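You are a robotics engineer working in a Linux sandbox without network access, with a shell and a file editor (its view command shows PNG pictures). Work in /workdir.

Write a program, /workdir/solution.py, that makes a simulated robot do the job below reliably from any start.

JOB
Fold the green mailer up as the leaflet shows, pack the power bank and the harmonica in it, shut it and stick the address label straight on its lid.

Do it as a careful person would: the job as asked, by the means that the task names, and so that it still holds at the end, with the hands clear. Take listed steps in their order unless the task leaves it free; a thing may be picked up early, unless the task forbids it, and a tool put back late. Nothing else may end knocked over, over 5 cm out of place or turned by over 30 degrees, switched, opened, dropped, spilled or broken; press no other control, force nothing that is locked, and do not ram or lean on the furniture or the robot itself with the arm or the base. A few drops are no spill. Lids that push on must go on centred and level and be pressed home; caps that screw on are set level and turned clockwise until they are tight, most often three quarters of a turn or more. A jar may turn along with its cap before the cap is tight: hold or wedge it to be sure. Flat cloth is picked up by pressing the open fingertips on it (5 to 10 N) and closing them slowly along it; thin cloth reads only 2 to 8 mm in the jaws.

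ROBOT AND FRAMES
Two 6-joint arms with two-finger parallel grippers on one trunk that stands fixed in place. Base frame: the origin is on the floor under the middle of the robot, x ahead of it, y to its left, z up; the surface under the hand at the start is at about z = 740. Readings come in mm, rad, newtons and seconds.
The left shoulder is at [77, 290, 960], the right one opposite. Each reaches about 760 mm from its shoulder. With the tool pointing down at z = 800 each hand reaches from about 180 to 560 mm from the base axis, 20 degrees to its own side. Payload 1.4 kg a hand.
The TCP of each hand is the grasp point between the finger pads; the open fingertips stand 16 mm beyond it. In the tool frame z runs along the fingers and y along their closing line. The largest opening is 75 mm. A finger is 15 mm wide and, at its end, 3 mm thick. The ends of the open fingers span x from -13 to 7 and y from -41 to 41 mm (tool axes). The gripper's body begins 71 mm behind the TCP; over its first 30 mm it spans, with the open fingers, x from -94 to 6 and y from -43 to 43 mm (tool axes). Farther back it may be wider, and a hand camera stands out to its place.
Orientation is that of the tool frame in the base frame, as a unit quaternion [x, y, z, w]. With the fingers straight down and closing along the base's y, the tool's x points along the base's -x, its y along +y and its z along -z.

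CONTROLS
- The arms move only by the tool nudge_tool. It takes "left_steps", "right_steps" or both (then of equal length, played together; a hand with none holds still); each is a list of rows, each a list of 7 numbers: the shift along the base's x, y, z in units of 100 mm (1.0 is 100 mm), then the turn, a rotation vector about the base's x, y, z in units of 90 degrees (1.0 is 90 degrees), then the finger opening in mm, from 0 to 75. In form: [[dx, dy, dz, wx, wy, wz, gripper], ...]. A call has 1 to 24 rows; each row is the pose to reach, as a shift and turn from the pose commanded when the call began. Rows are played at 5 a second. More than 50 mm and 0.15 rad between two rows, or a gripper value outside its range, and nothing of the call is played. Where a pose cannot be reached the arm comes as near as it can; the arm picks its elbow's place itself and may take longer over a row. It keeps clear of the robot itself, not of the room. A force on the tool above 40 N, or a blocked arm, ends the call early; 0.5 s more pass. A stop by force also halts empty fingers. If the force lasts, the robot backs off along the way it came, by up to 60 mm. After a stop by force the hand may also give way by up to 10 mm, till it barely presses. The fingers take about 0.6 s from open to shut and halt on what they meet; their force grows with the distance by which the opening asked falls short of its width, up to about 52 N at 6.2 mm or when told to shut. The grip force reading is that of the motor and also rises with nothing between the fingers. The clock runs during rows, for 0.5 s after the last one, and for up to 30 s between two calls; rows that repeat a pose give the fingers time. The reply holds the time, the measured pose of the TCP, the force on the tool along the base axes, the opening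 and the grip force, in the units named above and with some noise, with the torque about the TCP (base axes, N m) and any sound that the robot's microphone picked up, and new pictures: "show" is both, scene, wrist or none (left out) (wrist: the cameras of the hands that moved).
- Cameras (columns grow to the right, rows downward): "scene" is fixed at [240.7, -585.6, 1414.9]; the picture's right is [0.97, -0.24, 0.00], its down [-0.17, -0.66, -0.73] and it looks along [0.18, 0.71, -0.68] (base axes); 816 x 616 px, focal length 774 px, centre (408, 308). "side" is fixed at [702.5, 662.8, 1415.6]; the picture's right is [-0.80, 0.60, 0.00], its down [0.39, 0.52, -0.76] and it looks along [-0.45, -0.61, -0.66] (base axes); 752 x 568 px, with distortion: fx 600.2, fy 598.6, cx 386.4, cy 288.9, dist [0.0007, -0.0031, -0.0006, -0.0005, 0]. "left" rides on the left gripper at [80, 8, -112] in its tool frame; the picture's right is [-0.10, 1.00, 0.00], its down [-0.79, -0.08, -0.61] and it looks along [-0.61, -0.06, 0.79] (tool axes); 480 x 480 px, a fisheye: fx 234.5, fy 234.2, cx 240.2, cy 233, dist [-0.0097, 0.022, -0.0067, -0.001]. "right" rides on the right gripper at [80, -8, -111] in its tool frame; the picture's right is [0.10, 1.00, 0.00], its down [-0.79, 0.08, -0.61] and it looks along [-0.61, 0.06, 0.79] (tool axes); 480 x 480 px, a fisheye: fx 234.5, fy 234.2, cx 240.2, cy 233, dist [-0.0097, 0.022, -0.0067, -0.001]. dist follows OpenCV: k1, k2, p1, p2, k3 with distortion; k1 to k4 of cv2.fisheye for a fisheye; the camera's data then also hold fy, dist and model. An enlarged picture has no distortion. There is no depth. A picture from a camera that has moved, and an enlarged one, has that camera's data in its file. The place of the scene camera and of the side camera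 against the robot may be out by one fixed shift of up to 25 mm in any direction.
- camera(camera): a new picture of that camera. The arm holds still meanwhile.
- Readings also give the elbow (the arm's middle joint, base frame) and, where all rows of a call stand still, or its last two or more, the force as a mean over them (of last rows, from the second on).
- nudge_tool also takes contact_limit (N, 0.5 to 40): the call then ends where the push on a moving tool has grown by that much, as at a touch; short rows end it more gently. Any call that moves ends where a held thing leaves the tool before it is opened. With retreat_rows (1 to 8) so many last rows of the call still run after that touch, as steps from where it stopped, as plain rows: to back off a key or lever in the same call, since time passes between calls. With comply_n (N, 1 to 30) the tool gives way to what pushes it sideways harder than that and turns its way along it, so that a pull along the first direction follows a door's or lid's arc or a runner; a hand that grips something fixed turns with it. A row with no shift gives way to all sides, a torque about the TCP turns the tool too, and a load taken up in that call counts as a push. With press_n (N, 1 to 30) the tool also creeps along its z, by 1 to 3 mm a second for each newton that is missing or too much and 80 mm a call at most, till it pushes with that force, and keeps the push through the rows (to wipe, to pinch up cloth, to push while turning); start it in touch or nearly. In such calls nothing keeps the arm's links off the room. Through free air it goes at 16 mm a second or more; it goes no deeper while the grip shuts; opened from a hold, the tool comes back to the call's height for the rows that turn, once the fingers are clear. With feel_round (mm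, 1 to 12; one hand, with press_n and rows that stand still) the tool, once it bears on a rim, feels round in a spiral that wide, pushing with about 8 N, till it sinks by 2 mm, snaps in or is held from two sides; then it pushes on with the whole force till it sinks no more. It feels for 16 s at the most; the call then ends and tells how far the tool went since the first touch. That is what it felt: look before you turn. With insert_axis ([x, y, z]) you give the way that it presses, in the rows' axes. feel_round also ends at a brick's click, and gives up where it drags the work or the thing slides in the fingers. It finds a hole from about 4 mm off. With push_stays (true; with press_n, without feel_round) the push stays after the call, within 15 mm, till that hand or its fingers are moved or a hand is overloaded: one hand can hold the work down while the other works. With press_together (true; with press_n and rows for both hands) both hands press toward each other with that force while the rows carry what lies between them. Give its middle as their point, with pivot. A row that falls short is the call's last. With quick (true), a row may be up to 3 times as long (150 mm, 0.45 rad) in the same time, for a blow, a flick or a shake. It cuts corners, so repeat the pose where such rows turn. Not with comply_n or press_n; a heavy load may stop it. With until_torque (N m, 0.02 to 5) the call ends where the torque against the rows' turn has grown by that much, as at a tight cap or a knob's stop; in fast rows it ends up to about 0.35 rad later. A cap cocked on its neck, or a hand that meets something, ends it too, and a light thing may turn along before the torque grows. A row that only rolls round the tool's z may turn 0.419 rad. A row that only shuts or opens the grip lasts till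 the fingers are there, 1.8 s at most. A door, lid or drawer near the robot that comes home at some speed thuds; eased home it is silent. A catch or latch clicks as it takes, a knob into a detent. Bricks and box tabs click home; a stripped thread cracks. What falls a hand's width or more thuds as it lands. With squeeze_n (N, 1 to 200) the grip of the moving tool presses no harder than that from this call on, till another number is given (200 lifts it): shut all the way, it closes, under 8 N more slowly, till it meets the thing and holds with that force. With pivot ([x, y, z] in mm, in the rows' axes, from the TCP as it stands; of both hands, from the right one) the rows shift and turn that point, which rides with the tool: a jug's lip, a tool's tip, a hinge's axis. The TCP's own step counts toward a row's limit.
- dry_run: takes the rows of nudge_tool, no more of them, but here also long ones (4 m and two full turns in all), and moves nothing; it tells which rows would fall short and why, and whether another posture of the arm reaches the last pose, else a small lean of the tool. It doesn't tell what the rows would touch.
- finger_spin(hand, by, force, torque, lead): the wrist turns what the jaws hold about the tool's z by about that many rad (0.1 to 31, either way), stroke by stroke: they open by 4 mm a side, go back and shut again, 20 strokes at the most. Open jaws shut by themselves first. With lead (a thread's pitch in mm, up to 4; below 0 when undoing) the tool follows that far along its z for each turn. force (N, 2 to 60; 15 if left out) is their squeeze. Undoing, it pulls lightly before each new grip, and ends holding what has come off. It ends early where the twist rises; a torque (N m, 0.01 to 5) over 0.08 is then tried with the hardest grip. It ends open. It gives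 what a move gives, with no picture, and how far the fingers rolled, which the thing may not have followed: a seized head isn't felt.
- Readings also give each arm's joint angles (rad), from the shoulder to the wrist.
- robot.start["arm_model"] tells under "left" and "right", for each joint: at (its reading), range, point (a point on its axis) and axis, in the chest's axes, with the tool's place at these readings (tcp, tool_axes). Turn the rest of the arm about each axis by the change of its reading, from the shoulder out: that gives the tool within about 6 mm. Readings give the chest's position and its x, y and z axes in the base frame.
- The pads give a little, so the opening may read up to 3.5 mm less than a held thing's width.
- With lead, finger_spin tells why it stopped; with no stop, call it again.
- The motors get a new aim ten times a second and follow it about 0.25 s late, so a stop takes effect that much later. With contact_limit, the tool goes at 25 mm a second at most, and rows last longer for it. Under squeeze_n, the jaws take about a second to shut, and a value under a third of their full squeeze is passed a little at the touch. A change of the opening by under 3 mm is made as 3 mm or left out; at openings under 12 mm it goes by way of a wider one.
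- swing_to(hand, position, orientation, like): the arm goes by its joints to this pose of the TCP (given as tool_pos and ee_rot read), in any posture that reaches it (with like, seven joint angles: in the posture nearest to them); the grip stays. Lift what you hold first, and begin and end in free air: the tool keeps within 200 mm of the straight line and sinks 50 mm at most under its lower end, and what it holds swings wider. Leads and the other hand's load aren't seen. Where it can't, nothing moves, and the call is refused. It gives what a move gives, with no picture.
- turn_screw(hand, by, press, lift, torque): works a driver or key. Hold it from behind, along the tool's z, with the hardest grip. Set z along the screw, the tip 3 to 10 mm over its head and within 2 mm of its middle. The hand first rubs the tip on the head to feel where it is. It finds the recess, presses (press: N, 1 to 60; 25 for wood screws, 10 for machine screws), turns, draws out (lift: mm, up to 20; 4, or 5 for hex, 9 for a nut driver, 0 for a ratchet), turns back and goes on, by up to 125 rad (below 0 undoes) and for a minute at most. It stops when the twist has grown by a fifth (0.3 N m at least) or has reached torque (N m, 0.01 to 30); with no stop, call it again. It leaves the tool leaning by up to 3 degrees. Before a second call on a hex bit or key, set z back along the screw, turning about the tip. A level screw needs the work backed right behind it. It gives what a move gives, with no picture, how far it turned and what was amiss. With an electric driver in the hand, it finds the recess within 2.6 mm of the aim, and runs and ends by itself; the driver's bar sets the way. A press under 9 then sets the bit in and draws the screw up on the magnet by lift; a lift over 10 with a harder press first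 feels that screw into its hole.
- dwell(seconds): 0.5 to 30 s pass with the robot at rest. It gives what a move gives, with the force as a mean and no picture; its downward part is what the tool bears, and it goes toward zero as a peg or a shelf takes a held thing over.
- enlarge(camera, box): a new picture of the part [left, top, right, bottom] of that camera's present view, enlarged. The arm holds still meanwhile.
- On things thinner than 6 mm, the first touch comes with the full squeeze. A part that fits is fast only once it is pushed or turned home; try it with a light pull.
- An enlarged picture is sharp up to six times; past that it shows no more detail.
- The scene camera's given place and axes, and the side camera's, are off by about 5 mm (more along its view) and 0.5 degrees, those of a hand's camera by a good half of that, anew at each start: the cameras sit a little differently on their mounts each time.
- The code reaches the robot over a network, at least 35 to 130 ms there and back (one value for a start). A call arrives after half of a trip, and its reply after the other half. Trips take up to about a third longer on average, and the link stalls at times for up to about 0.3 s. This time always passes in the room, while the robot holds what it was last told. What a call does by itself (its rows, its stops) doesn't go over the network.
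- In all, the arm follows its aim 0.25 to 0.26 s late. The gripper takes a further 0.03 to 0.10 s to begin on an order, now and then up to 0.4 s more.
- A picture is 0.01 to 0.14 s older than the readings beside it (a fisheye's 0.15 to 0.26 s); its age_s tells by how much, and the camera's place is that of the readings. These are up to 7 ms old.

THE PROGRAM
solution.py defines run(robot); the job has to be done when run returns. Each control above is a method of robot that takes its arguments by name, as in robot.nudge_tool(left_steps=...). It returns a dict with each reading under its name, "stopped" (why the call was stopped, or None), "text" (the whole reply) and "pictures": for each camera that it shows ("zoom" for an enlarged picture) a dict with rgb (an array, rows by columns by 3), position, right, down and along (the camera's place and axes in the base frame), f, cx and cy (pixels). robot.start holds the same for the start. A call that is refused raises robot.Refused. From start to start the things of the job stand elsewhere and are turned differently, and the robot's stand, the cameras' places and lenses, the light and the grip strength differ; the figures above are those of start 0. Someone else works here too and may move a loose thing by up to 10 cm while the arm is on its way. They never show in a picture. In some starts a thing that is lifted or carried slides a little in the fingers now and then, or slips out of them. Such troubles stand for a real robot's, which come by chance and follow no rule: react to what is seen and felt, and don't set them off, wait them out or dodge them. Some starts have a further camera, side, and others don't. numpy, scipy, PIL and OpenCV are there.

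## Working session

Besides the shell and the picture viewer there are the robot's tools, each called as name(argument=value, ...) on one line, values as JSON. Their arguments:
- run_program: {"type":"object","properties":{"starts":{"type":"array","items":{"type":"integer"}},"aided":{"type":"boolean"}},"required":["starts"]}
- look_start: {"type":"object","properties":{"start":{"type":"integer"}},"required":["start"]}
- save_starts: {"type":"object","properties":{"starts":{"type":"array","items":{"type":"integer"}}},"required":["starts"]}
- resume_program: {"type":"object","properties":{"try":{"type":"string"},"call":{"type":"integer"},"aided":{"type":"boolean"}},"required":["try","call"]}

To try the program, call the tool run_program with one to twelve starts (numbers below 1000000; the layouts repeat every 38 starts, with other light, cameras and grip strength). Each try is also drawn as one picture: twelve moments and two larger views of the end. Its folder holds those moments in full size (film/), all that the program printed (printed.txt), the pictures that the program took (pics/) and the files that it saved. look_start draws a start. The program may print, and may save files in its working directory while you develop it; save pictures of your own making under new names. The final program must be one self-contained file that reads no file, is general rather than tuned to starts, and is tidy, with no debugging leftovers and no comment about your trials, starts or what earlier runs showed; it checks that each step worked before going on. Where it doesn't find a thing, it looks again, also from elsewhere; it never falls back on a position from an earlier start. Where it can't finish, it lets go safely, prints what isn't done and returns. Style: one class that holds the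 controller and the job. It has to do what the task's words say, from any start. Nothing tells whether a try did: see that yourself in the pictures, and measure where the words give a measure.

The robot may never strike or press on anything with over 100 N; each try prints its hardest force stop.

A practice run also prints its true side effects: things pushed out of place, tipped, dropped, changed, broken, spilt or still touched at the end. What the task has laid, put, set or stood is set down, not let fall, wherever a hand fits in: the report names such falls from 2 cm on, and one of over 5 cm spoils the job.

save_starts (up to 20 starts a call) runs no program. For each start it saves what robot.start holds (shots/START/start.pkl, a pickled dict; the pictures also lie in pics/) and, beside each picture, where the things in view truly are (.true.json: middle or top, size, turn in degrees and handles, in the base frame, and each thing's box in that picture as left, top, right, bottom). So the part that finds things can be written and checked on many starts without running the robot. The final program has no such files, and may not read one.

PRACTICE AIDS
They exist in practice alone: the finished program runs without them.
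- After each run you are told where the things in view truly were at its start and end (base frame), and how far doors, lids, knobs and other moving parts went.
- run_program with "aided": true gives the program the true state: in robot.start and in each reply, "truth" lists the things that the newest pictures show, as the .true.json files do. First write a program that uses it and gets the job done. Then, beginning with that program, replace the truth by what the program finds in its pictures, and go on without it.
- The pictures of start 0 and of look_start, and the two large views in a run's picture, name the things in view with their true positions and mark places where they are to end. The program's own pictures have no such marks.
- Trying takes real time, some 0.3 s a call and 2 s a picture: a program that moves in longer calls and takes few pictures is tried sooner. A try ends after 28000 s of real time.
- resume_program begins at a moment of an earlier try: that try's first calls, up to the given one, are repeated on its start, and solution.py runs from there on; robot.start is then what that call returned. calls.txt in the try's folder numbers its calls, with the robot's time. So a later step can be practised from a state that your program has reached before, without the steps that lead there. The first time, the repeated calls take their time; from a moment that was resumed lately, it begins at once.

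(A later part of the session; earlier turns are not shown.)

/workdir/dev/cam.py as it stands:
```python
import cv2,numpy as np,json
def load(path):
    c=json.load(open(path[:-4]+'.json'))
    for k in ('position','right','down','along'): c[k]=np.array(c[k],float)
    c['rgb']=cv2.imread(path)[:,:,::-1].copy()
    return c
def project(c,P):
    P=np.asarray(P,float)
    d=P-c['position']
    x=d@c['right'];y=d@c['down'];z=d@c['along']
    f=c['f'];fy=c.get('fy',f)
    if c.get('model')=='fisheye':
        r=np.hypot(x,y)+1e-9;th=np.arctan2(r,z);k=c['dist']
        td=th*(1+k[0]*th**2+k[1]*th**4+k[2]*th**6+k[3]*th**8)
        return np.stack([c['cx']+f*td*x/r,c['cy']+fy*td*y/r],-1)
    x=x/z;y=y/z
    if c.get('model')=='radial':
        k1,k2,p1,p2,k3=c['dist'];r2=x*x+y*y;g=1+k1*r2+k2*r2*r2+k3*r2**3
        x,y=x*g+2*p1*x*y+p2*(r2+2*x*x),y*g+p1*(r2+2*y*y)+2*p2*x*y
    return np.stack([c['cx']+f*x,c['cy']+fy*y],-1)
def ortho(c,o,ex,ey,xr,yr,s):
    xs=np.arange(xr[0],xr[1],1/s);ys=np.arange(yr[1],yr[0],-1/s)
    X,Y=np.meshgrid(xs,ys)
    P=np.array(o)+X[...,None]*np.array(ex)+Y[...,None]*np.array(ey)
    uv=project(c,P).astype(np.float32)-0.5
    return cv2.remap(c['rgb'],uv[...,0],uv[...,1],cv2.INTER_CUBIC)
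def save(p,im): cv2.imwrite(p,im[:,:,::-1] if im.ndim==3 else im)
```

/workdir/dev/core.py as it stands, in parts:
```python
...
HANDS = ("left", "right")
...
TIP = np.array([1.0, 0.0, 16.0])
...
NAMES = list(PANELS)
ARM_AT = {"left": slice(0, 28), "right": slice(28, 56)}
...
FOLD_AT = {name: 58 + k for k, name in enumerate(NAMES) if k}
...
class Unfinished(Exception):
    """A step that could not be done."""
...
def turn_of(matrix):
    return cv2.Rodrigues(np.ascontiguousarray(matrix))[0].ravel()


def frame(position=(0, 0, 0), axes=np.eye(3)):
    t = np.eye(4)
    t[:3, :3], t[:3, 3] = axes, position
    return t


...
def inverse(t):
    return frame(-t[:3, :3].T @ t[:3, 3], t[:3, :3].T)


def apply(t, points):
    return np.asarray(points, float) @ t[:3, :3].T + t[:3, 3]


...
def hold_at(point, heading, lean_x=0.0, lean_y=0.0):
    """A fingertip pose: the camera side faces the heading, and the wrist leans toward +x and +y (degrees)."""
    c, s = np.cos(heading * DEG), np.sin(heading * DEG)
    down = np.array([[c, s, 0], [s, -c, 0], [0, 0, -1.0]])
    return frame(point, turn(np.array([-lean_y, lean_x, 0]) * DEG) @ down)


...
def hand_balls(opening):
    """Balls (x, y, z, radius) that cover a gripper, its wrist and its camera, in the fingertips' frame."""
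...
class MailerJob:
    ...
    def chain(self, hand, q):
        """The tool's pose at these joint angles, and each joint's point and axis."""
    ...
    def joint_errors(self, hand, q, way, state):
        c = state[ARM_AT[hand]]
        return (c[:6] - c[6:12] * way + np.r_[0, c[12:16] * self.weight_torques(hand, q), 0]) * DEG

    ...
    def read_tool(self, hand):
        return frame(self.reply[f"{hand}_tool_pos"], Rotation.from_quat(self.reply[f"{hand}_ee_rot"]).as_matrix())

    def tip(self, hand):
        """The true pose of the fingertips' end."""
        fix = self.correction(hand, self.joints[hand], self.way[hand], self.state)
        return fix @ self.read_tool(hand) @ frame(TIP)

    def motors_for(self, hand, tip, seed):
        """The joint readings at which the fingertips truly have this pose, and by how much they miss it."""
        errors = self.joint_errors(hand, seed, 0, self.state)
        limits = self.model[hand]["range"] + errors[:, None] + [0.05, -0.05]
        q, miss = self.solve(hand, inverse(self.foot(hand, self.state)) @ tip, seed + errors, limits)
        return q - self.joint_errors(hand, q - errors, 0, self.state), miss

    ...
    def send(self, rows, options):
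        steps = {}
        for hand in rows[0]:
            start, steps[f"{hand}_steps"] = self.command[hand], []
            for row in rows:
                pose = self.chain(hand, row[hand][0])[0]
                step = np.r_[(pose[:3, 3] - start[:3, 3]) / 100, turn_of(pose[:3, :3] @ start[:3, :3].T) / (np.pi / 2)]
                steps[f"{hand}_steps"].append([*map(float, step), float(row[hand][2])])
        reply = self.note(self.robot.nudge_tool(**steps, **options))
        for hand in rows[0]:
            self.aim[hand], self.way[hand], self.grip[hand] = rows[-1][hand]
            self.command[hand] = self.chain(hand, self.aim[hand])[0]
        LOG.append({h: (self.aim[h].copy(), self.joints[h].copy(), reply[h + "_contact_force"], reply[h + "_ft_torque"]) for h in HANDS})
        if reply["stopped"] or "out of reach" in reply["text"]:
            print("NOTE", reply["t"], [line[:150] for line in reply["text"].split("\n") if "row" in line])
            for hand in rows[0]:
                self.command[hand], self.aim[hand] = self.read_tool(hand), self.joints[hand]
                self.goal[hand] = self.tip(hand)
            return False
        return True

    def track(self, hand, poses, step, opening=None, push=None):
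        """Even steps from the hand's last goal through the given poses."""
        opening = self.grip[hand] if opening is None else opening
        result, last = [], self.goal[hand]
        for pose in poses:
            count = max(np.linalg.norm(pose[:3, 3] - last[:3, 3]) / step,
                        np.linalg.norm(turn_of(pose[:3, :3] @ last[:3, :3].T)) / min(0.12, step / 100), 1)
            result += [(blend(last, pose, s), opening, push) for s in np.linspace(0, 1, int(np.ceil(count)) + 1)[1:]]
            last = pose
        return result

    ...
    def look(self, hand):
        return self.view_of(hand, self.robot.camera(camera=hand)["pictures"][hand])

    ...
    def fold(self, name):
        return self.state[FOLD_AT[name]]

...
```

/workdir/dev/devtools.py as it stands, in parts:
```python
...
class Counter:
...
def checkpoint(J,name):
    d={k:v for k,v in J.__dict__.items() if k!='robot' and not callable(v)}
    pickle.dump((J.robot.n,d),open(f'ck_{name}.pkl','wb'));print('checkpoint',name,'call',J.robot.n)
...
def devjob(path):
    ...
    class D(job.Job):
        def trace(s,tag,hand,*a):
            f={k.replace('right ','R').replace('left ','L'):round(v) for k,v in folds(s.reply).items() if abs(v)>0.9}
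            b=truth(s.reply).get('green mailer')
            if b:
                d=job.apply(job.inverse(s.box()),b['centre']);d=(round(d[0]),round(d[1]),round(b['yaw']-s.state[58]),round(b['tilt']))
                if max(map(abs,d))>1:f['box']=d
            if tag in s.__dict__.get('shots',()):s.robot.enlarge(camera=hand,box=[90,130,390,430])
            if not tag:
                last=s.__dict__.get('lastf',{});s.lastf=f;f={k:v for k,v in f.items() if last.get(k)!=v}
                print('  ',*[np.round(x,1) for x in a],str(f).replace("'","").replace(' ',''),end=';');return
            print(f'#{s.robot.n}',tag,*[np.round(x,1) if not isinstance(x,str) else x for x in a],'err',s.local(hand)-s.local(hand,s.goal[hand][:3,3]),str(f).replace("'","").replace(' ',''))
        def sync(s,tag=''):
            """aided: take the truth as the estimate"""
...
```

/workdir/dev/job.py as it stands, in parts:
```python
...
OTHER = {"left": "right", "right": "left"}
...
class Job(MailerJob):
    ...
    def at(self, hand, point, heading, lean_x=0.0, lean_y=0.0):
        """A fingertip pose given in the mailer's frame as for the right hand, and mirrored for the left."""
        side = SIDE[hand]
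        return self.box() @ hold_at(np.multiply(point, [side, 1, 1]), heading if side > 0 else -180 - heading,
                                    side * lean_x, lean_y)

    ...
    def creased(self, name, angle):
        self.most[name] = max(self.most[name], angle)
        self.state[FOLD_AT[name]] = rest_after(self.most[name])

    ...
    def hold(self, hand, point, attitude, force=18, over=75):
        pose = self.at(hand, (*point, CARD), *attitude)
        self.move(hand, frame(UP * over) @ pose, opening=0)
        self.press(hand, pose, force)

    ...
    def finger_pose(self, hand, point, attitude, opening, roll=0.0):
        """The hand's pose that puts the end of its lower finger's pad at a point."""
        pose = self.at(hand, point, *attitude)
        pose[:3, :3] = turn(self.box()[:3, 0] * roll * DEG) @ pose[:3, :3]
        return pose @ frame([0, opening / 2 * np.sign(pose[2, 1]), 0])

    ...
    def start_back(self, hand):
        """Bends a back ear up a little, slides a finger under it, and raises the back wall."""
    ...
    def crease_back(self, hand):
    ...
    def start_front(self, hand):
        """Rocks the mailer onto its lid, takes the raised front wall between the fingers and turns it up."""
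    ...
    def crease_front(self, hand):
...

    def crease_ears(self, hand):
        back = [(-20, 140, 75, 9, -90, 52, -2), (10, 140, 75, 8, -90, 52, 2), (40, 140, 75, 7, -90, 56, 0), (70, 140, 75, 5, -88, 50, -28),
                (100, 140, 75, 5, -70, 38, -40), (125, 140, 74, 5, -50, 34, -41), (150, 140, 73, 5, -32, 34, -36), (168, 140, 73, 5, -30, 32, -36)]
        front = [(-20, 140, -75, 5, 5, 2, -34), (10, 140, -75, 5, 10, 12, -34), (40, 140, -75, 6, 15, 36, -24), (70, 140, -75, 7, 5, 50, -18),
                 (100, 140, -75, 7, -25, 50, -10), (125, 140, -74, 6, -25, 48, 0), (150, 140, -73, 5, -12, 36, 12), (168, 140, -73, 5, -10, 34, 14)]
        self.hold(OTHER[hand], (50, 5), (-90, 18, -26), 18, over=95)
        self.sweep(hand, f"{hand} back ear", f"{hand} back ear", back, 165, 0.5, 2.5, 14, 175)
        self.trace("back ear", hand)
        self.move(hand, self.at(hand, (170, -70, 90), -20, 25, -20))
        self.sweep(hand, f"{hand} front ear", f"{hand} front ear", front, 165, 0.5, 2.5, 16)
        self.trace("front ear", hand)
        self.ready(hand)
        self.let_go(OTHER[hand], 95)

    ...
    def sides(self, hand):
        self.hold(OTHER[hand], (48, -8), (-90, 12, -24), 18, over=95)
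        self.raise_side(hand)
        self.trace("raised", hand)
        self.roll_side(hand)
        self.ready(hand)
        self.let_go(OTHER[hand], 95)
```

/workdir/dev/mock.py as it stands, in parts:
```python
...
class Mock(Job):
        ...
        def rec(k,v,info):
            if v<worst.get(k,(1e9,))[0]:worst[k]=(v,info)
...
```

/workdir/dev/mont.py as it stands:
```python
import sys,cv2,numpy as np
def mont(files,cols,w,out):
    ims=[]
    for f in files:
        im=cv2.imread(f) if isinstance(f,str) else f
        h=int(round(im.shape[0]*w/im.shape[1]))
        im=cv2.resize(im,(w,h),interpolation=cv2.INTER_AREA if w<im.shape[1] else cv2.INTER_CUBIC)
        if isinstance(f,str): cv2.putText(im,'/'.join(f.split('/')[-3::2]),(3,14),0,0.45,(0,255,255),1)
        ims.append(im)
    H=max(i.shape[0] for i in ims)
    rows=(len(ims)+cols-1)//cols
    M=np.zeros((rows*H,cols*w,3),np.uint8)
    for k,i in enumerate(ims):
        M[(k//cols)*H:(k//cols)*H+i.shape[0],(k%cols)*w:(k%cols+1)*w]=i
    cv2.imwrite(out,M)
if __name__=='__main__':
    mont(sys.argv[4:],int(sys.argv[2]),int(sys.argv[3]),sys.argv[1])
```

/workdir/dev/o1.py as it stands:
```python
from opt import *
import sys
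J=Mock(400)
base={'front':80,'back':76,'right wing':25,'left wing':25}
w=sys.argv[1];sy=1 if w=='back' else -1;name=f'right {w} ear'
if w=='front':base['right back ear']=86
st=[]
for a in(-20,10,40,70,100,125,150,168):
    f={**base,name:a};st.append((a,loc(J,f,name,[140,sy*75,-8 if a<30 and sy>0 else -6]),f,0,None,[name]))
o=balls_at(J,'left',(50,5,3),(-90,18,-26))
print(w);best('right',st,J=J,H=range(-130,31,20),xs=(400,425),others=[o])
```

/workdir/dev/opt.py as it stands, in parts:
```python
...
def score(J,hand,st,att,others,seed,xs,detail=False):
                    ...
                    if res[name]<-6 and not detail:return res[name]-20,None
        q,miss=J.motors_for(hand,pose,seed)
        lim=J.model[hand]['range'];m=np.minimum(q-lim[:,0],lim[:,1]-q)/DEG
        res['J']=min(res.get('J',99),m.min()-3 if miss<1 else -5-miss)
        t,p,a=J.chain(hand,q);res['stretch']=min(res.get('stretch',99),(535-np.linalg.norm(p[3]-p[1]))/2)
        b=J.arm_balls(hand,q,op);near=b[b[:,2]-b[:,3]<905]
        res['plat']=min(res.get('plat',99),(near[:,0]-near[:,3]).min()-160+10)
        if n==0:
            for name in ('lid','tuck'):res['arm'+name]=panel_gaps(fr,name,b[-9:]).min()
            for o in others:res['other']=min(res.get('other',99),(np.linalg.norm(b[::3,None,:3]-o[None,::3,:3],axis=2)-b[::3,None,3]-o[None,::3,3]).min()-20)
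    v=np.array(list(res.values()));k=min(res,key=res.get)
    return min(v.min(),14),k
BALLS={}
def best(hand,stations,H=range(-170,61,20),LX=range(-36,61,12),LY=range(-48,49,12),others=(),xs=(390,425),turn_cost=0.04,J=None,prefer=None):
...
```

```bash
cd /workdir; head -c 2300 runs/040_start29/printed.txt; python3 dev/mont.py view/a.png 3 440 runs/040_start29/film/0[6-8]*.png
```

```text
   -1.4 -3.4 0.5 {Rbackear:4,back:81,Lbackear:-2,lid:1};   15.3 1.7 0.0 {Rbackear:12};   31.9 3.4 0.3 {Rbackear:28};   48.5 -3.8 0.9 {Rbackear:53,Rfrontear:-4};   65.2 -0.9 0.2 {Rbackear:67,back:80};   81.8 1.8 0.1 {Rbackear:80,back:79};   98.5 2.2 0.4 {Rbackear:96,back:78};   115.1 2.4 0.8 {Rbackear:114,back:77,lid:2};   131.7 -2.9 1.2 {Rbackear:135,back:73};   148.4 0.1 0.7 {Rbackear:147,back:72,lid:1};   165.0 0.5 0.8 {Rbackear:161,lid:2};#169 back ear err [-0.3 -1.3 -1.9] {Rfrontear:-4,front:80,Rbackear:84,back:72,Lfrontear:-4,Lbackear:-2}
   0.4 1.6 0.5 {Rbackear:84};   16.8 3.9 0.8 {Rfrontear:13};   33.3 7.1 1.5 {Rfrontear:23};NOTE 329.0 ['stopped in row 4 (right hand): the force on the tool passed its limit at 46 N (the readings are from after the stop); the commanded pose is now the me']
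   49.8 8.1 2.5 {Rfrontear:38,box:(0,2,1,0)};NOTE 330.2 ['stopped in row 4 (right hand): the force on the tool passed its limit at 48 N (the readings are from after the stop); the commanded pose is now the me']
   66.2 18.2 2.5 {Rfrontear:24,box:(-1,6,3,0)};NOTE 331.4 ['stopped in row 4 (right hand): the force on the tool passed its limit at 40 N (the readings are from after the stop); the commanded pose is now the me']
   82.7 29.1 2.5 {Rfrontear:19,box:(-1,10,5,0)};NOTE 332.9 ['stopped in row 5 (right hand): the force on the tool passed its limit at 44 N (the readings are from after the stop); the commanded pose is now the me']
   99.2 37.5 2.5 {Rfrontear:18,box:(-2,23,11,0)};   115.6 41.7 2.5 {Rfrontear:17,back:71,box:(-4,36,17,0)};   132.1 -7.9 2.5 {front:81,box:(-8,39,17,0)};   148.5 -9.4 1.1 {};   165.0 -4.0 0.0 {};#185 front ear err [-32.1 -24.3  10.7] {front:81,Lfrontear:-4,Rfrontear:17,back:71,Lbackear:-2,box:(-8,39,17,0)}
ears #189 [427.0, 3.0, 741.0] -70.0 0 {'Rfront ear': 17.2, 'tuck': -1.2, 'Lback ear': -2.4, 'lid': 0.6, 'Lfront ear': -4.2, 'back': 71.4, 'front': 80.9}
checkpoint d call 189
   0.1 42.5 0.5 {back:77,tuck:-1,Rwing:25};   16.6 15.3 2.5 {back:81,Rwing:24};   33.1 -14.0 2.5 {Lwing:5,back:86,Rwing:18};   49.6 -19.3 0.0 {Lwing:12,lid:2,back:87,Rwing:11};   66.1 -23.2 0.0 {Lwing:46,lid:6,back:86,Rwing:10};   82.5 -30.3 0.0 {Lwing:89,tuck:-2,Rwing:9};   99.0 -43.6 0.0 {Lwing:102,front:80,back:87,lid:5,Rwing:10,box:(10,5,-1,0)};   115.5 -59.1 0.0 {L
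```

View /workdir/view/a.png

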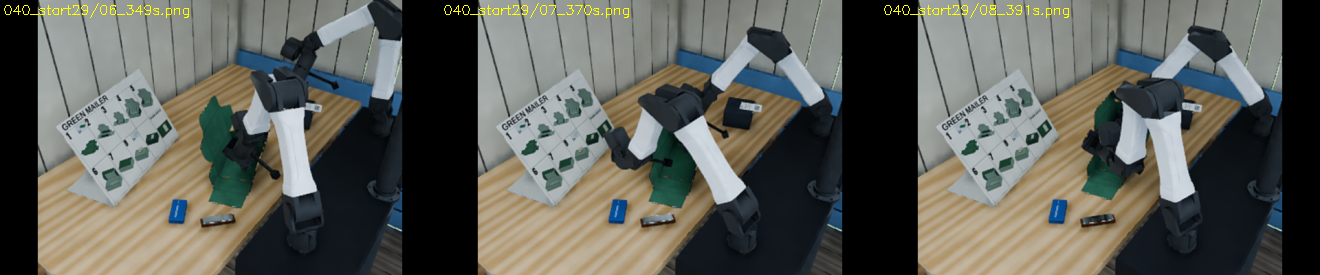

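```bash
cd /workdir; grep -rh "stopped in row" runs/040_start29/*.txt | head -2 | cut -c1-400; cd dev; python3 - <<'E'
s=open('opt.py').read()
s=s.replace("""            for name in ('lid','tuck'):res['arm'""","""            l=apply(inverse(J.box()),b[:,:3]);res['feeder']=(np.hypot(np.maximum(FEED-abs(l[:,0]),0),np.maximum(l[:,2]-78,0))-b[:,3]).min()
            for name in ('lid','tuck'):res['arm'""").replace("BALLS={}","BALLS={};FEED=262")
open('opt.py','w').write(s)
s=open('mock.py').read()
s=s.replace("""                near=b[""","""                l=apply(inverse(s.box()),b[:,:3]);rec(h[0]+':feeder',(np.hypot(np.maximum(262-abs(l[:,0]),0),np.maximum(l[:,2]-78,0))-b[:,3]).min(),here)
                near=b[""")
open('mock.py','w').write(s)
E
sed -i 's/H=range(-130,31,20)/H=range(-150,31,15)/' o1.py
(python3 o1.py back > /tmp/a.txt & python3 o1.py front > /tmp/b.txt; wait); cat /tmp/a.txt /tmp/b.txt
cat > m1.py <<'E'
from mock import *
for x in(410,):
    print(x);J=Mock(x);J.reply=dict(J.reply,text='');J.start_back('left');J.start_front('right');J.crease_front('right');J.crease_back('right');J.crease_ears('right');J.sides('right')
E
python3 m1.py | grep feeder
```

```text
   0.4 1.6 0.5 {Rbackear:84};   16.8 3.9 0.8 {Rfrontear:13};   33.3 7.1 1.5 {Rfrontear:23};NOTE 329.0 ['stopped in row 4 (right hand): the force on the tool passed its limit at 46 N (the readings are from after the stop); the commanded pose is now the me']
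   49.8 8.1 2.5 {Rfrontear:38,box:(0,2,1,0)};NOTE 330.2 ['stopped in row 4 (right hand): the force on the tool passed its limit at 48 N (the readings are from after the stop); the commanded pose is now the me']
back
   -20 [135, 83, 12] [-90, 36, 12] 0.4 right back ear
   10 [141, 64, 17] [-105, 36, 12] 7.8 right back ear
   40 [134, 42, 22] [-90, 48, 0] 10.7 right back ear
   70 [119, 28, 26] [-105, 48, -12] 14 right back ear
   100 [99, 23, 27] [-120, 48, -24] 14 feeder
   125 [82, 28, 26] [-135, 36, -36] 14 right wing
   150 [68, 38, 23] [-150, 36, -36] 14 right wing
   168 [62, 49, 21] [-150, 24, -48] 13.9 back
front
   -20 [136, -81, 14] [-135, -24, -48] 6.6 table
   10 [140, -61, 18] [-150, -12, -48] 12.4 right front ear
   40 [134, -41, 21] [-135, 12, -36] 12.2 right front ear
   70 [119, -27, 24] [-135, 24, -36] 14.0 feeder
   100 [99, -22, 24] [-135, 36, -24] 14 right front ear
   125 [82, -26, 24] [-135, 36, -12] 13.7 right front ear
   150 [68, -37, 22] [-150, 36, 0] 12.1 right front ear
   168 [62, -48, 20] [-150, 24, 12] 7.3 right back ear
  start_back:183 l:feeder -2 [180,105,81]
  start_back:184 l:feeder -18 [158,105,30]
  start_back:186 l:feeder -28 [158,105,20]
  start_front:221/let_go:76 l:feeder -10 [15,15,3]
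  crease_back:205/sweep:156 r:feeder -25 [156,185,5]
  crease_back:208/hold:73 l:feeder -5 [195,0,11]
  crease_back:208/hold:73 l:feeder -9 [195,0,3]
  crease_ears:269/sweep:156 r:feeder -17 [171,88,14]
  crease_ears:272/sweep:157 r:feeder -23 [132,-38,22]
  sides:315/raise_side:281 r:feeder 4 [235,0,10]
  sides:315/raise_side:281 r:feeder -6 [235,0,0]
  sides:315/raise_side:284 r:feeder -30 [237,0,5]
```

```bash
cd /workdir; cat dev/lay.py | cut -c1-260; python3 dev/lay.py | cut -c1-170
```

```text
import json,glob,numpy as np,cv2,sys
sys.path.insert(0,'dev')
from cam import *
ims=[]
for s in range(38):
    T={}
    for f in glob.glob(f'shots/{s}/pics/*.true.json'):
        for t in json.load(open(f))['things']:T[t['name']]=t
    g=lambda n:(T[n]['centre'][:2],T[n]['yaw']) if n in T else None
    print(s,*[('%4d %4d %4d |'%(*g(n)[0],g(n)[1]) if g(n) else ' none |') for n in('green mailer','power bank','harmonica','address label')])
    c=load(f'shots/{s}/pics/000_side.png');d=load(f'shots/{s}/pics/000_scene.png')
    a=ortho(c,[0,0,740],[0,-1,0],[1,0,0],(-650,650),(50,950),0.2);b=ortho(d,[0,0,740],[0,-1,0],[1,0,0],(-650,650),(50,950),0.2)
    m=np.where((b.sum(2)>a.sum(2)*0.9)[...,None],b,a).copy()
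    cv2.putText(m,str(s),(3,14),0,0.5,(255,255,0),1)
    for x in(200,400,600):cv2.line(m,(126,int((950-x)*.2)),(134,int((950-x)*.2)),(255,0,0))
    ims.append(m)
ims+=[ims[0]*0]*4
save('view/a.png',np.vstack([np.hstack(ims[i*6:i*6+6]) for i in range(7)]))
0  317  -29  -80 |  453  216  151 |  330  402   77 |  443 -248 -102 |
1  374 -183  -19 |  509  200  -66 |  418  299   -7 |  491 -417  -82 |
2  309   52 -125 |  516  180   64 |  320  253  163 |  345 -424 -111 |
3  421   21  124 |  459  352   20 |  339  275  139 |  539 -350  -64 |
4  478 -136  128 |  363  276  -97 |  554  236  -10 |  610 -425  -59 |
5  372 -148  -95 |  551  241   45 |  429  348  102 |  440 -437  -59 |
6  305   -2  -74 |  417  313 -159 |  224  297 -160 |  389 -367 -118 |
7  406  -75  -60 |  430  203 -146 |  361  353  174 |  461 -427 -117 |
8  328  -42  -52 |  510  333  -79 |  301  286 -139 |  567 -286  -95 |
9  386 -197 -123 |  598  241   38 |  328   82 -168 |  475 -526  -71 |
10  313   17 -108 |  501  257   74 |  327  340 -142 |  415 -309  -53 |
11  289   79  -92 |  545  347  168 |  271  397   82 |  417 -278  -69 |
12  398  -62 -106 |  519  297   15 |  402  256    0 |  498 -347  -93 |
13  254  -54 -103 |  398  293  -87 |  229  221 -140 |  366 -397  -73 |
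14  436   17    4 |  453  368  160 |  259  386 -149 |  553 -331  -99 |
15  395   23  -85 |  608  258   67 |  450  346   11 |  439 -323  -72 |
16  316   17 -111 |  451  346 -127 |  301  292    7 |  550 -247  -59 |
17  410   15 -107 |  380  327   -2 |  496  319  -50 |  563 -273  -89 |
18  287 -328   53 |  445   79 -107 |  309   44 -133 |  none |
19  410    7 -126 |  397  281   18 |  605  251 -163 |  656 -240 -111 |
20  432   22  -67 |  460  340  -17 |  291  290  119 |  391 -357  -71 |
21  437 -100  -67 |  540  217  142 |  415  219   67 |  627 -462 -102 |
22  433  -18  -85 |  643  251  -94 |  398  368  136 |  523 -353  -76 |
23  476  -82   -3 |  409  312   -5 |  462  234   19 |  406 -373  -94 |
24  278   89  -83 |  395  451 -150 |  267  461 -173 |  511 -294 -115 |
25  450 -162  -63 |  611  157 -101 |  475  153  178 |  631 -493  -63 |
26  397   31  -85 |  577  229 -164 |  337  299   42 |  488 -223 -106 |
27  439  155  -99 |  366  435  151 |  598  333  128 |  623 -291  -71 |
28  442  -14  -89 |  601  233  -97 |  452  264 -114 |  607 -338 -122 |
29  404   -6  -78 |  446  327  -57 |  325  286 -133 |  359 -351  -85 |
30  457 -163 -139 |  616  155  137 |  435  134  149 |  470 -540  -63 |
31  265 -140  -74 |  283  203  -51 |  385  143 -121 |  286 -507  -55 |
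32  565    0   84 |  497  369  -79 |  306  356 -141 |  541 -286  -98 |
33  351 -100   44 |  304  258  159 |  543  142   65 |  524 -374  -64 |
34  541  -68   50 |  645  212 -121 |  435  262   82 |  477 -400 -110 |
35  412  -83 -125 |  342  285  167 |  500  279   84 |  494 -435  -77 |
36  451  -82  -69 |  585  243 -139 |  491  238   94 |  612 -290  -61 |
37  288   16  -55 |  372  354  135 |  275  236  169 |  517 -400 -107 |
```

View /workdir/view/a.png

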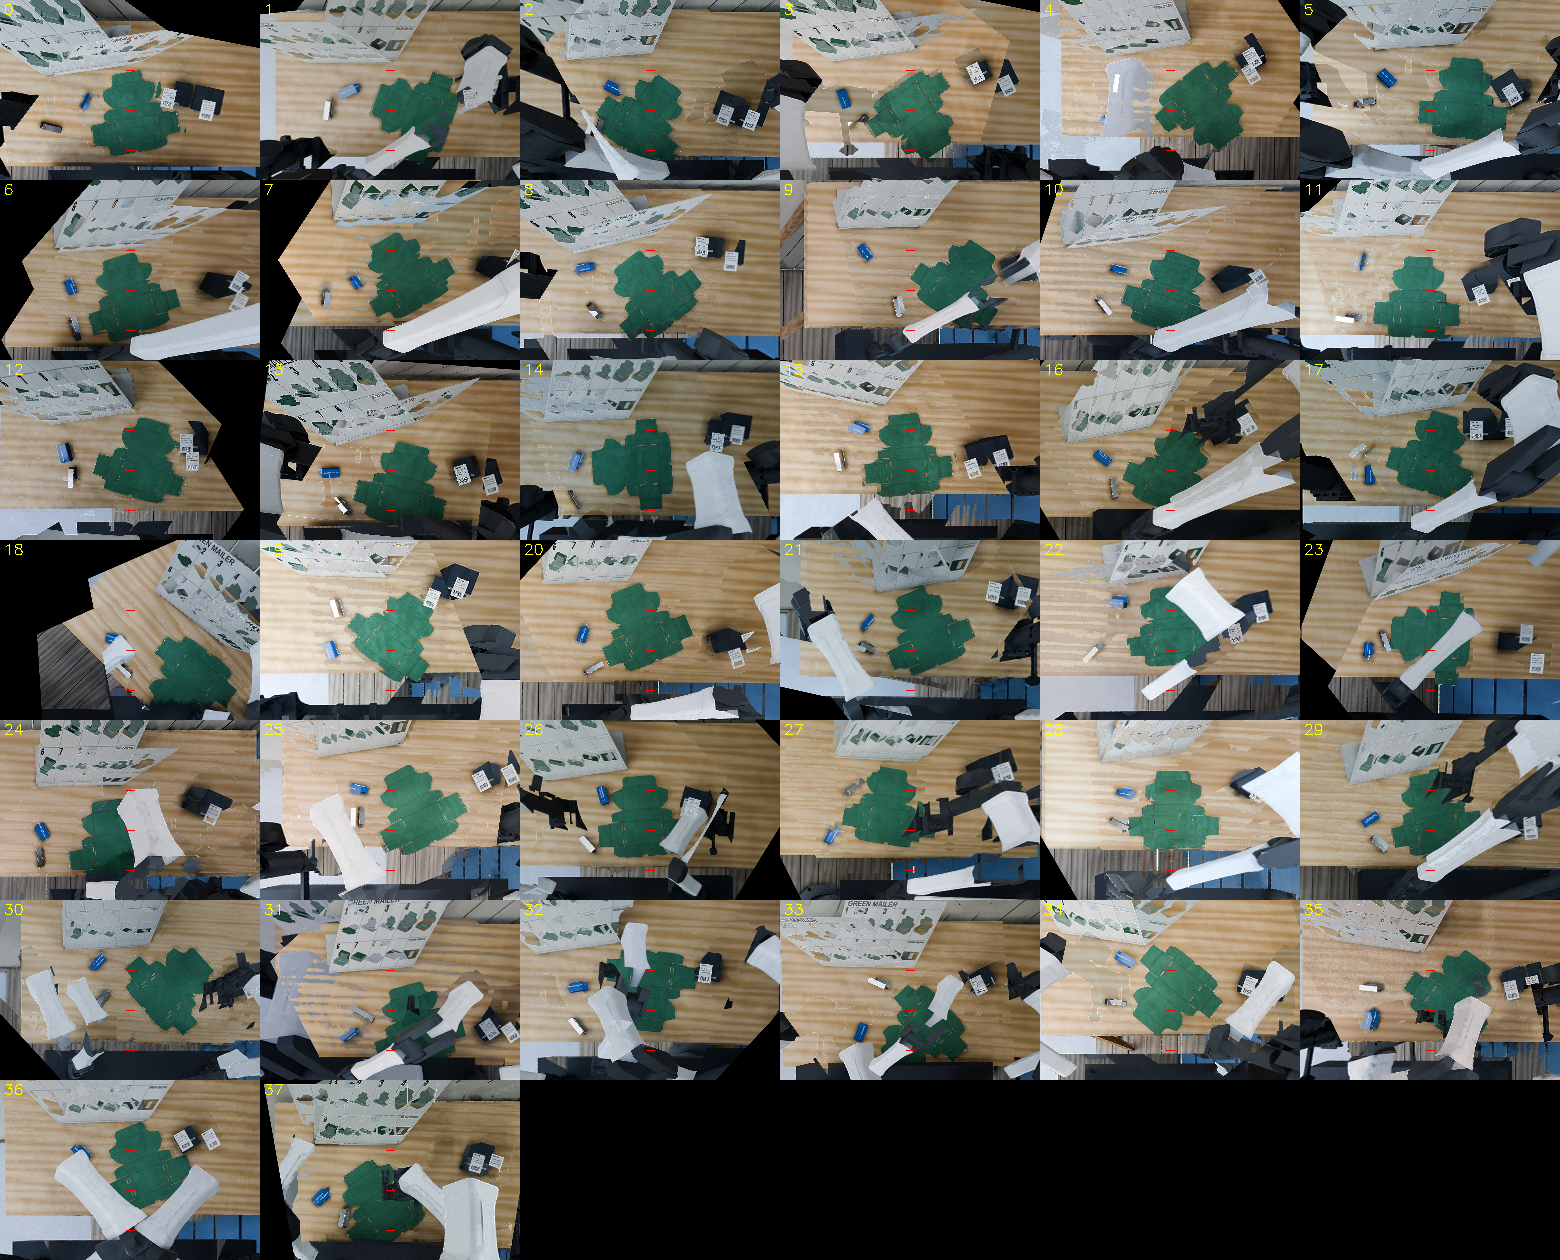

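```bash
cd /workdir
python3 - <<'E'
s=open('dev/job.py').read()
a=s.index('    def crease_ears(');b=s.index('        self.hold(OTHER[hand], (50, 5)')
s=s[:a]+'''    def crease_ears(self, hand):
        back = [(-20, 140, 75, 9, -90, 46, 2), (10, 140, 75, 8, -95, 44, 5), (40, 140, 75, 7, -95, 48, 0), (70, 140, 75, 5, -105, 48, -16),
                (100, 140, 75, 5, -118, 46, -28), (125, 140, 74, 5, -130, 36, -38), (150, 140, 73, 5, -138, 28, -42), (168, 140, 73, 5, -138, 20, -46)]
        front = [(-20, 140, -75, 7, -138, -16, -42), (10, 140, -75, 6, -140, -8, -44), (40, 140, -75, 5, -135, 12, -36), (70, 140, -75, 5, -135, 26, -32),
                 (100, 140, -75, 5, -135, 36, -22), (125, 140, -74, 5, -138, 36, -10), (150, 140, -73, 5, -148, 36, 2), (168, 140, -73, 5, -152, 30, 12)]
'''+s[b:]
s=s.replace("(170, -70, 90), -20, 25, -20)","(170, -70, 100), -125, 15, -25)")
open('dev/job.py','w').write(s)
s=open('dev/core.py').read()
a=s.index('        if reply["stopped"] or');b=s.index('    def track(')
s=s[:a]+'''        short = [hand for hand in HANDS if reply["stopped"] or f"{hand} hand out of reach" in reply["text"]]
        if short:
            print("NOTE", reply["t"], reply["stopped"], [line[:330] for line in reply["text"].split("\\n") if "row" in line])
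        for hand in short:
            self.command[hand], self.aim[hand] = self.read_tool(hand), self.joints[hand]
            self.goal[hand] = self.tip(hand)
        if reply["stopped"]:
            raise Unfinished("a hand met something")
        return not short

'''+s[b:]
open('dev/core.py','w').write(s)
s=open('dev/devtools.py').read()
s=s.replace("""            if not tag:
""","""            if not tag:
                if s.__dict__.get('quiet'):return
""")
open('dev/devtools.py','w').write(s)
E
cat > dev/m1.py <<'E'
from mock import *
for x in(390,425):
    print(x);J=Mock(x);J.reply=dict(J.reply,text='');J.creased('back',145);J.creased('front',148);J.creased('right wing',55);J.crease_ears('right');J.seen={};J.crease_ears('left')
E
cd dev; python3 m1.py | cut -c14- | head -14; cd ..
cat > solution.py <<'E'
import sys
sys.path.insert(0,'/workdir/dev')
from job import *
from devtools import *
def run(robot):
    J=devjob('/workdir/runs/037_start29/ck_c.pkl')(robot)
    J.state[FOLD_AT['back']]=79;J.state[FOLD_AT['left back ear']]=-2.4;J.state[FOLD_AT['right back ear']]=-4
    J.quiet=True
    J.crease_ears('right');J.look('right');J.sync('ears');checkpoint(J,'d')
    J.crease_ears('left');J.look('left');J.sync('ears');checkpoint(J,'e')
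    if min(J.fold(n) for n in NAMES if 'ear' in n)<70:return
    J.quiet=False
    J.sides('left');J.look('left');J.sync('side');checkpoint(J,'f')
E
```

```text
:268/hold:73 offset -5 ('l',[50,5,3])
:269/sweep:156 r:right back ear -4 ([2,4,-28],[137,80,14])
:269/sweep:156 r:feeder -12 [171,88,12]
:269/sweep:157 r:right wing 5 ([-69,36,-81],[68,37,20])
:269/sweep:157 r:right wing -7 ([-85,36,-81],[62,47,18])
:272/sweep:155 r:platform -5 [134,-86,92]
:272/sweep:156 r:right front ear 3 ([-21,4,-28],[137,-79,15])
:268/hold:73 offset -5 ('r',[50,5,3])
:268/hold:73 r:right front ear 0 ([-4,-24,-81],[50,5,3])
:268/hold:73 r:right wing 4 ([-85,-36,-81],[50,5,3])
:269/sweep:156 l:left back ear -4 ([2,-4,-28],[137,80,14])
:269/sweep:156 l:feeder -12 [171,88,12]
:272/sweep:155 l:platform -5 [134,-86,92]
```

resume_program(try="runs/037_start29", call=151, aided=true)

```text
start 29: the program crashed; ended at 321 s after 23 calls; force stops 1, the hardest at 59 N; side effects: parcel is still touched; picture: runs/041_start29/film.png
truly, at the start (base frame, mm): green mailer middle [404.0, -6.0, 741.0], turned -78.0 degrees; power bank middle [446.0, 327.0, 749.0], turned -57.0 degrees; green mailer inside top [408.0, -6.0, 743.0], turned -78.0 degrees; harmonica middle [325.0, 286.0, 749.0], turned -133.0 degrees; address label middle [359.0, -351.0, 815.0], turned -85.0 degrees; green mailer right front ear middle [345.0, -148.0, 741.0], turned to -0.0 degrees (shut 90.0, open 0.0); green mailer left inner wall middle [364.0, 186.0, 741.0], turned to 0.0 degrees (shut 90.0, open 0.0); green mailer left wall top middle [370.0, 155.0, 741.0], turned to 0.0 degrees (shut 90.0, open 0.0); green mailer front wall middle [318.0, -24.0, 741.0], turned to 0.0 degrees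 (shut 90.0, open 0.0); green mailer left outer wall middle [377.0, 123.0, 741.0], turned to -0.0 degrees (shut 90.0, open 0.0); green mailer right outer wall middle [431.0, -136.0, 741.0], turned to -0.0 degrees (shut 90.0, open 0.0); green mailer right wall top middle [438.0, -168.0, 741.0], turned to 0.0 degrees (shut 90.0, open 0.0); green mailer left back ear middle [463.0, 135.0, 741.0], turned to 0.0 degrees (shut 90.0, open 0.0); green mailer right inner wall middle [445.0, -199.0, 741.0], turned to 0.0 degrees (shut 90.0, open 0.0); green mailer left front ear middle [293.0, 99.0, 741.0], turned to -0.0 degrees (shut 90.0, open 0.0); green mailer right back ear middle [515.0, -112.0, 741.0], turned to 0.0 degrees (shut 90.0, open 0.0)
truly, at the end (base frame, mm): green mailer middle [389.0, -7.0, 741.0], turned -87.0 degrees; power bank middle [446.0, 327.0, 749.0], turned -57.0 degrees; green mailer inside top [393.0, -7.0, 743.0], turned -87.0 degrees; harmonica middle [325.0, 286.0, 749.0], turned -133.0 degrees; address label middle [359.0, -351.0, 815.0], turned -85.0 degrees; green mailer right front ear middle [333.0, -137.0, 769.0], turned to -0.8 degrees (shut 90.0, open 0.0); green mailer left outer wall middle [382.0, 125.0, 742.0], turned to 0.0 degrees (shut 90.0, open 0.0); green mailer front wall middle [326.0, -11.0, 770.0], turned to 80.7 degrees (shut 90.0, open 0.0); green mailer back wall middle [458.0, -3.0, 769.0], turned to 69.9 degrees (shut 90.0, open 0.0); green mailer left front ear middle [317.0, 115.0, 769.0], turned to -4.2 degrees (shut 90.0, open 0.0); green mailer left back ear middle [451.0, 122.0, 767.0], turned to -2.4 degrees (shut 90.0, open 0.0); green mailer left wall top middle [380.0, 157.0, 742.0], turned to -0.3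 degrees (shut 90.0, open 0.0); green mailer right outer wall middle [397.0, -140.0, 742.0], turned to 0.0 degrees (shut 90.0, open 0.0); green mailer right wall top middle [399.0, -172.0, 742.0], turned to 0.3 degrees (shut 90.0, open 0.0); green mailer right back ear middle [439.0, -107.0, 776.0], turned to 84.1 degrees (shut 90.0, open 0.0); green mailer right inner wall middle [401.0, -204.0, 742.0], turned to 0.0 degrees (shut 90.0, open 0.0)
truly, parts that move: green mailer right front ear turns from 90 (shut) to 0 (open) degrees: -0 at the start, -4.2 to -0 on the way, -0.8 at the end; green mailer left inner wall turns from 90 (shut) to 0 (open) degrees: 0 at the start, 0 to 0.3 on the way, 0.3 at the end; green mailer left wall top turns from 90 (shut) to 0 (open) degrees: 0 at the start, -0.3 to 0 on the way, -0.3 at the end; green mailer front wall turns from 90 (shut) to 0 (open) degrees: 0 at the start, 0 to 80.8 on the way, 80.7 at the end; green mailer left outer wall turns from 90 (shut) to 0 (open) degrees: -0 at the start, -0 to -0 on the way, 0 at the end; green mailer right outer wall turns from 90 (shut) to 0 (open) degrees: -0 at the start, -0 to -0 on the way, 0 at the end; green mailer right wall top turns from 90 (shut) to 0 (open) degrees: 0 at the start, 0 to 0.4 on the way, 0.3 at the end; green mailer left back ear turns from 90 (shut) to 0 (open) degrees: 0 at the start, -2.4 to 0 on the way, -2.4 at the end
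#169 back ear err [ 1.0 -0.0 -2.0] {Rbackear:84,front:80,Rfrontear:-4,back:70,Lfrontear:-4,Lbackear:-2}
NOTE 319.4 None ["right hand out of reach, approached as far as the arm can: row 1 (row 1: the arm would meet the robot's body; short by 10.0 mm and 0.035 rad)"]
NOTE 320.1 None ["right hand out of reach, approached as far as the arm can: row 1 (row 1: the arm would meet the robot's body; short by 40.0 mm and 0.017 rad)"]
NOTE 321.3 stopped in row 3 (right hand): the force on the tool passed its limit at 59 N (the readings are from after the stop) (hand on the robot's body); the commanded pose is now the measured one ["stopped in row 3 (right hand): the force on the tool passed its limit at 59 N (the readings are from after the stop) (hand on the robot's body); the commanded pose is now the measured one"]
Traceback (most recent call last):
  File "solution.py", line 9, in run
    J.crease_ears('right');J.look('right');J.sync('ears');checkpoint(J,'d')
    ~~~~~~~~~~~~~^^^^^^^^^
  File "/workdir/dev/job.py", line 272, in crease_ears
    self.sweep(hand, f"{hand} front ear", f"{hand} front ear", front, 165, 0.5, 2.5, 16)
    ~~~~~~~~~~^^^^^^^^^^^^^^^^^^^^^^^^^^^^^^^^^^^^^^^^^^^^^^^^^^^^^^^^^^^^^^^^^^^^^^^^^^
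  File "/workdir/dev/job.py", line 157, in sweep
    push, behind = self.drive(hand, row, np.linspace(first, last, int((last - first) / 4))[1:], push, most)
                   ~~~~~~~~~~^^^^^^^^^^^^^^^^^^^^^^^^^^^^^^^^^^^^^^^^^^^^^^^^^^^^^^^^^^^^^^^^^^^^^^^^^^^^^^
  File "/workdir/dev/job.py", line 127, in drive
    self.play({hand: [(pose, opening, way * push + side) for pose, opening, way, side in rows]}, False, rest=0)
    ~~~~~~~~~^^^^^^^^^^^^^^^^^^^^^^^^^^^^^^^^^^^^^^^^^^^^^^^^^^^^^^^^^^^^^^^^^^^^^^^^^^^^^^^^^^^^^^^^^^^^^^^^^^
  File "/workdir/dev/core.py", line 327, in play
    if not self.send(rows[first:first + 24], options):
           ~~~~~~~~~^^^^^^^^^^^^^^^^^^^^^^^^^^^^^^^^^
  File "/workdir/dev/core.py", line 355, in send
    raise Unfinished("a hand met something")
core.Unfinished: a hand met something
```

```bash
cd /workdir/dev; cat > t12.py <<'E'
from job import *
from devtools import *
import pickle
n,d=pickle.load(open('/workdir/runs/037_start29/ck_c.pkl','rb'));J=Job.__new__(Job);J.__dict__.update(d)
for h in HANDS:print(h,J.state[ARM_AT[h]][:6],J.state[ARM_AT[h]][16:22])
def clear(h,pose,tag):
    q,m=J.motors_for(h,pose,J.joints[h]);out=[]
    for qq in(q,q+J.joint_errors(h,q,0,J.state)):
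        tool,points,_=J.chain(h,qq);b=hand_balls(0);l=b.copy();b[:,:3]=apply(tool@frame(TIP),b[:,:3])
        g=np.hypot(np.maximum(b[:,0]-160,0),np.maximum(b[:,2]-905,0))+np.minimum(b[:,0]-160,0)*(b[:,2]<905)-b[:,3];i=g.argmin();out+=[round(g[i]),l[i],b[i]]
    print(tag,*out)
clear('right',J.at('right',(134,-86,92),-138,-16,-42),'b-high')
clear('right',J.at('right',(137,-79,15),-138,-16,-42),'b-low')
J.state[56]=396
clear('right',J.at('right',(62,-120,25),0,8,-40),'a')
J.state[56]=403
clear('right',J.finger_pose('right',(72,-119,7),(0,0,-42),64),'ok')
E
python3 t12.py
```

```text
left [ 0.1  0.1  0.4 -1.7  0.1 -4.6] [-9.5  0.0  2.5  0.2 -0.6 -0.0]
right [ 0.3 -0.0  0.6 -1.1  1.0 -1.1] [-5.2 -0.4 -0.6 -0.2 -0.7  0.1]
b-high 0 [  85.0    0.0 -136.0   23.0] [182.8 -64.3 875.0  23.0] 2 [  85.0    0.0 -136.0   23.0] [184.9 -63.3 874.7  23.0]
b-low 8 [  85.0    0.0 -136.0   23.0] [191.0 -64.4 800.1  23.0] 8 [  85.0    0.0 -136.0   23.0] [191.1 -65.6 797.6  23.0]
a -20 [ -45.0    0.0 -175.0   31.0] [170.6 -61.3 904.3  31.0] -21 [ -45.0    0.0 -175.0   31.0] [169.9 -60.0 903.4  31.0]
ok 8 [ -45.0    0.0 -175.0   31.0] [198.6 -47.4 899.5  31.0] 7 [ -45.0    0.0 -175.0   31.0] [198.0 -46.0 898.3  31.0]
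```

```bash
cd /workdir; cat > solution.py <<'E'
import sys,re
sys.path.insert(0,'/workdir/dev')
from job import *
from devtools import *
import pickle
def run(robot):
    J=devjob('/workdir/runs/037_start29/ck_c.pkl')(robot)
    h='right';start=J.command[h];out=[]
    for att in[(180,0,0),(180,-25,0),(180,-45,0),(132,-42,16),(-90,-40,0),(-90,-25,0),(-130,-35,-30)]:
      for y in(-130,-280):
        line=f'{att} y{y}:'
        for z in(755,790,830):
            poses=[hold_at((x,y,z),*att)@frame(-TIP) for x in np.arange(372,200,-7.5)]
            rows=[[*((p[:3,3]-start[:3,3])/100),*(turn_of(p[:3,:3]@start[:3,:3].T)/(np.pi/2)),0.] for p in poses]
            try:t=J.robot.dry_run(right_steps=[list(map(float,r)) for r in rows])['text']
            except Exception as e:line+=' R';continue
            m=re.search(r'row (\d+): the arm would meet the robot.s body; short by ([\d.]+)',t)
            if not m:line+=' none';last=t;continue
            p=poses[int(m[1])-1].copy();p[0,3]+=float(m[2]);b=hand_balls(0);l=b.copy();b[:,:3]=apply(p@frame(TIP),b[:,:3])
            g=np.hypot(np.maximum(b[:,0]-160,0),np.maximum(b[:,2]-905,0))+np.minimum(b[:,0]-160,0)*(b[:,2]<905)-b[:,3];i=g.argmin()
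            line+=f' [r{m[1]} gap {g[i]:.0f} {"cam" if l[i,0]>60 else int(l[i,2])} at {b[i,0]:.0f},{b[i,1]:.0f},{b[i,2]:.0f}]'
        print(line)
    print(t[:700])
E
```

```text
(no output)
```

resume_program(try="runs/037_start29", call=151)

```text
start 29: the program ran to its end; ended at 285 s after 42 calls; force stops 0; side effects: none; picture: runs/042_start29/film.png
truly, at the start (base frame, mm): green mailer middle [404.0, -6.0, 741.0], turned -78.0 degrees; power bank middle [446.0, 327.0, 749.0], turned -57.0 degrees; green mailer inside top [408.0, -6.0, 743.0], turned -78.0 degrees; harmonica middle [325.0, 286.0, 749.0], turned -133.0 degrees; address label middle [359.0, -351.0, 815.0], turned -85.0 degrees; green mailer right front ear middle [345.0, -148.0, 741.0], turned to -0.0 degrees (shut 90.0, open 0.0); green mailer left inner wall middle [364.0, 186.0, 741.0], turned to 0.0 degrees (shut 90.0, open 0.0); green mailer left wall top middle [370.0, 155.0, 741.0], turned to 0.0 degrees (shut 90.0, open 0.0); green mailer front wall middle [318.0, -24.0, 741.0], turned to 0.0 degrees (shut 90.0, open 0.0); green mailer left outer wall middle [377.0, 123.0, 741.0], turned to -0.0 degrees (shut 90.0, open 0.0); green mailer right outer wall middle [431.0, -136.0, 741.0], turned to -0.0 degrees (shut 90.0, open 0.0); green mailer right wall top middle [438.0, -168.0, 741.0], turned to 0.0 degrees (shut 90.0, open 0.0); green mailer left back ear middle [463.0, 135.0, 741.0], turned to 0.0 degrees (shut 90.0, open 0.0); green mailer right inner wall middle [445.0, -199.0, 741.0], turned to 0.0 degrees (shut 90.0, open 0.0); green mailer left front ear middle [293.0, 99.0, 741.0], turned to -0.0 degrees (shut 90.0, open 0.0); green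 mailer right back ear middle [515.0, -112.0, 741.0], turned to 0.0 degrees (shut 90.0, open 0.0)
truly, at the end (base frame, mm): green mailer middle [389.0, -7.0, 742.0], turned -87.0 degrees; power bank middle [446.0, 327.0, 749.0], turned -57.0 degrees; green mailer inside top [393.0, -7.0, 743.0], turned -87.0 degrees; harmonica middle [325.0, 286.0, 749.0], turned -133.0 degrees; address label middle [359.0, -351.0, 815.0], turned -85.0 degrees; label feeder middle [400.0, -347.0, 777.0], turned -85.0 degrees; green mailer right inner wall middle [401.0, -204.0, 742.0], turned to 0.0 degrees (shut 90.0, open 0.0); green mailer left inner wall middle [378.0, 189.0, 741.0], turned to 0.3 degrees (shut 90.0, open 0.0); green mailer right front ear middle [331.0, -137.0, 768.0], turned to -4.2 degrees (shut 90.0, open 0.0); green mailer right lid wing middle [463.0, -114.0, 858.0], turned to 24.6 degrees (shut 90.0, open 0.0); green mailer left lid wing middle [459.0, 110.0, 857.0], turned to 0.2 degrees (shut 90.0, open 0.0); green mailer right wall top middle [399.0, -172.0, 742.0], turned to 0.4 degrees (shut 90.0, open 0.0); green mailer left front ear middle [316.0, 115.0, 768.0], turned to -4.2 degrees (shut 90.0, open 0.0); green mailer left wall top middle [380.0, 157.0, 742.0], turned to -0.3 degrees (shut 90.0, open 0.0); green mailer right outer wall middle [397.0, -140.0, 742.0], turned to 0.0 degrees (shut 90.0, open 0.0); green mailer left outer wall middle [381.0, 125.0, 742.0], turned to 0.0 degrees (shut 90.0, open 0.0)
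truly, parts that move: green mailer right front ear turns from 90 (shut) to 0 (open) degrees: -0 at the start, -4.2 to -0 on the way, -4.2 at the end; green mailer left inner wall turns from 90 (shut) to 0 (open) degrees: 0 at the start, 0 to 0.3 on the way, 0.3 at the end; green mailer left wall top turns from 90 (shut) to 0 (open) degrees: 0 at the start, -0.3 to 0 on the way, -0.3 at the end; green mailer front wall turns from 90 (shut) to 0 (open) degrees: 0 at the start, 0 to 0 on the way, 0 at the end; green mailer left outer wall turns from 90 (shut) to 0 (open) degrees: -0 at the start, -0 to -0 on the way, 0 at the end; green mailer right outer wall turns from 90 (shut) to 0 (open) degrees: -0 at the start, -0 to -0 on the way, 0 at the end; green mailer right wall top turns from 90 (shut) to 0 (open) degrees: 0 at the start, 0 to 0.4 on the way, 0.4 at the end; green mailer left back ear turns from 90 (shut) to 0 (open) degrees: 0 at the start, 0 to 0 on the way, 0 at the end
(180, 0, 0) y-130: none none none
(180, 0, 0) y-280: none [r23 gap -2 cam at 132,-280,926] [r22 gap 38 cam at 138,-280,966]
(180, -25, 0) y-130: [r10 gap -4 cam at 179,-130,842] none none
(180, -25, 0) y-280: [r10 gap -3 cam at 180,-280,842] [r18 gap -65 cam at 118,-280,877] [r17 gap -11 cam at 126,-280,917]
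(180, -45, 0) y-130: [r7 gap -8 cam at 175,-130,791] [r7 gap -5 cam at 178,-130,826] [r7 gap -5 cam at 178,-130,866]
(180, -45, 0) y-280: [r7 gap -8 cam at 175,-280,791] [r7 gap -5 cam at 178,-280,826] [r7 gap -5 cam at 178,-280,866]
(132, -42, 16) y-130: [r10 gap 1 cam at 184,-40,798] [r10 gap 2 cam at 185,-40,833] [r11 gap -8 cam at 175,-40,873]
(132, -42, 16) y-280: [r10 gap 1 cam at 184,-190,798] [r10 gap 2 cam at 185,-190,833] [r11 gap -8 cam at 175,-190,873]
(-90, -40, 0) y-130: [r13 gap -10 -175 at 181,-85,889] [r16 gap -24 -150 at 167,-85,905] [r23 gap -43 -95 at 127,-45,880]
(-90, -40, 0) y-280: none none none
(-90, -25, 0) y-130: [r19 gap -15 -175 at 173,-85,914] [r19 gap -1 -150 at 182,-85,926] none
(-90, -25, 0) y-280: none [r19 gap -1 -150 at 182,-235,926] none
(-130, -35, -30) y-130: [r13 gap -7 cam at 176,-242,789] [r13 gap -7 cam at 176,-242,824] [r14 gap -9 cam at 174,-242,864]
(-130, -35, -30) y-280: [r13 gap -7 cam at 176,-392,789] [r13 gap -7 cam at 176,-392,824] [r14 gap -9 cam at 174,-392,864]
right hand would fall short: row 14, 15, 16, 17, 18, 19, 20, 21, 22, 23 (row 14: the arm would meet the robot's body; short by 9.0 mm and 0.0 rad; no clear posture reaches the last pose from here; it does with the tool turned by [-0.192, 0.175, -0.035] rad about the base axes)
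```

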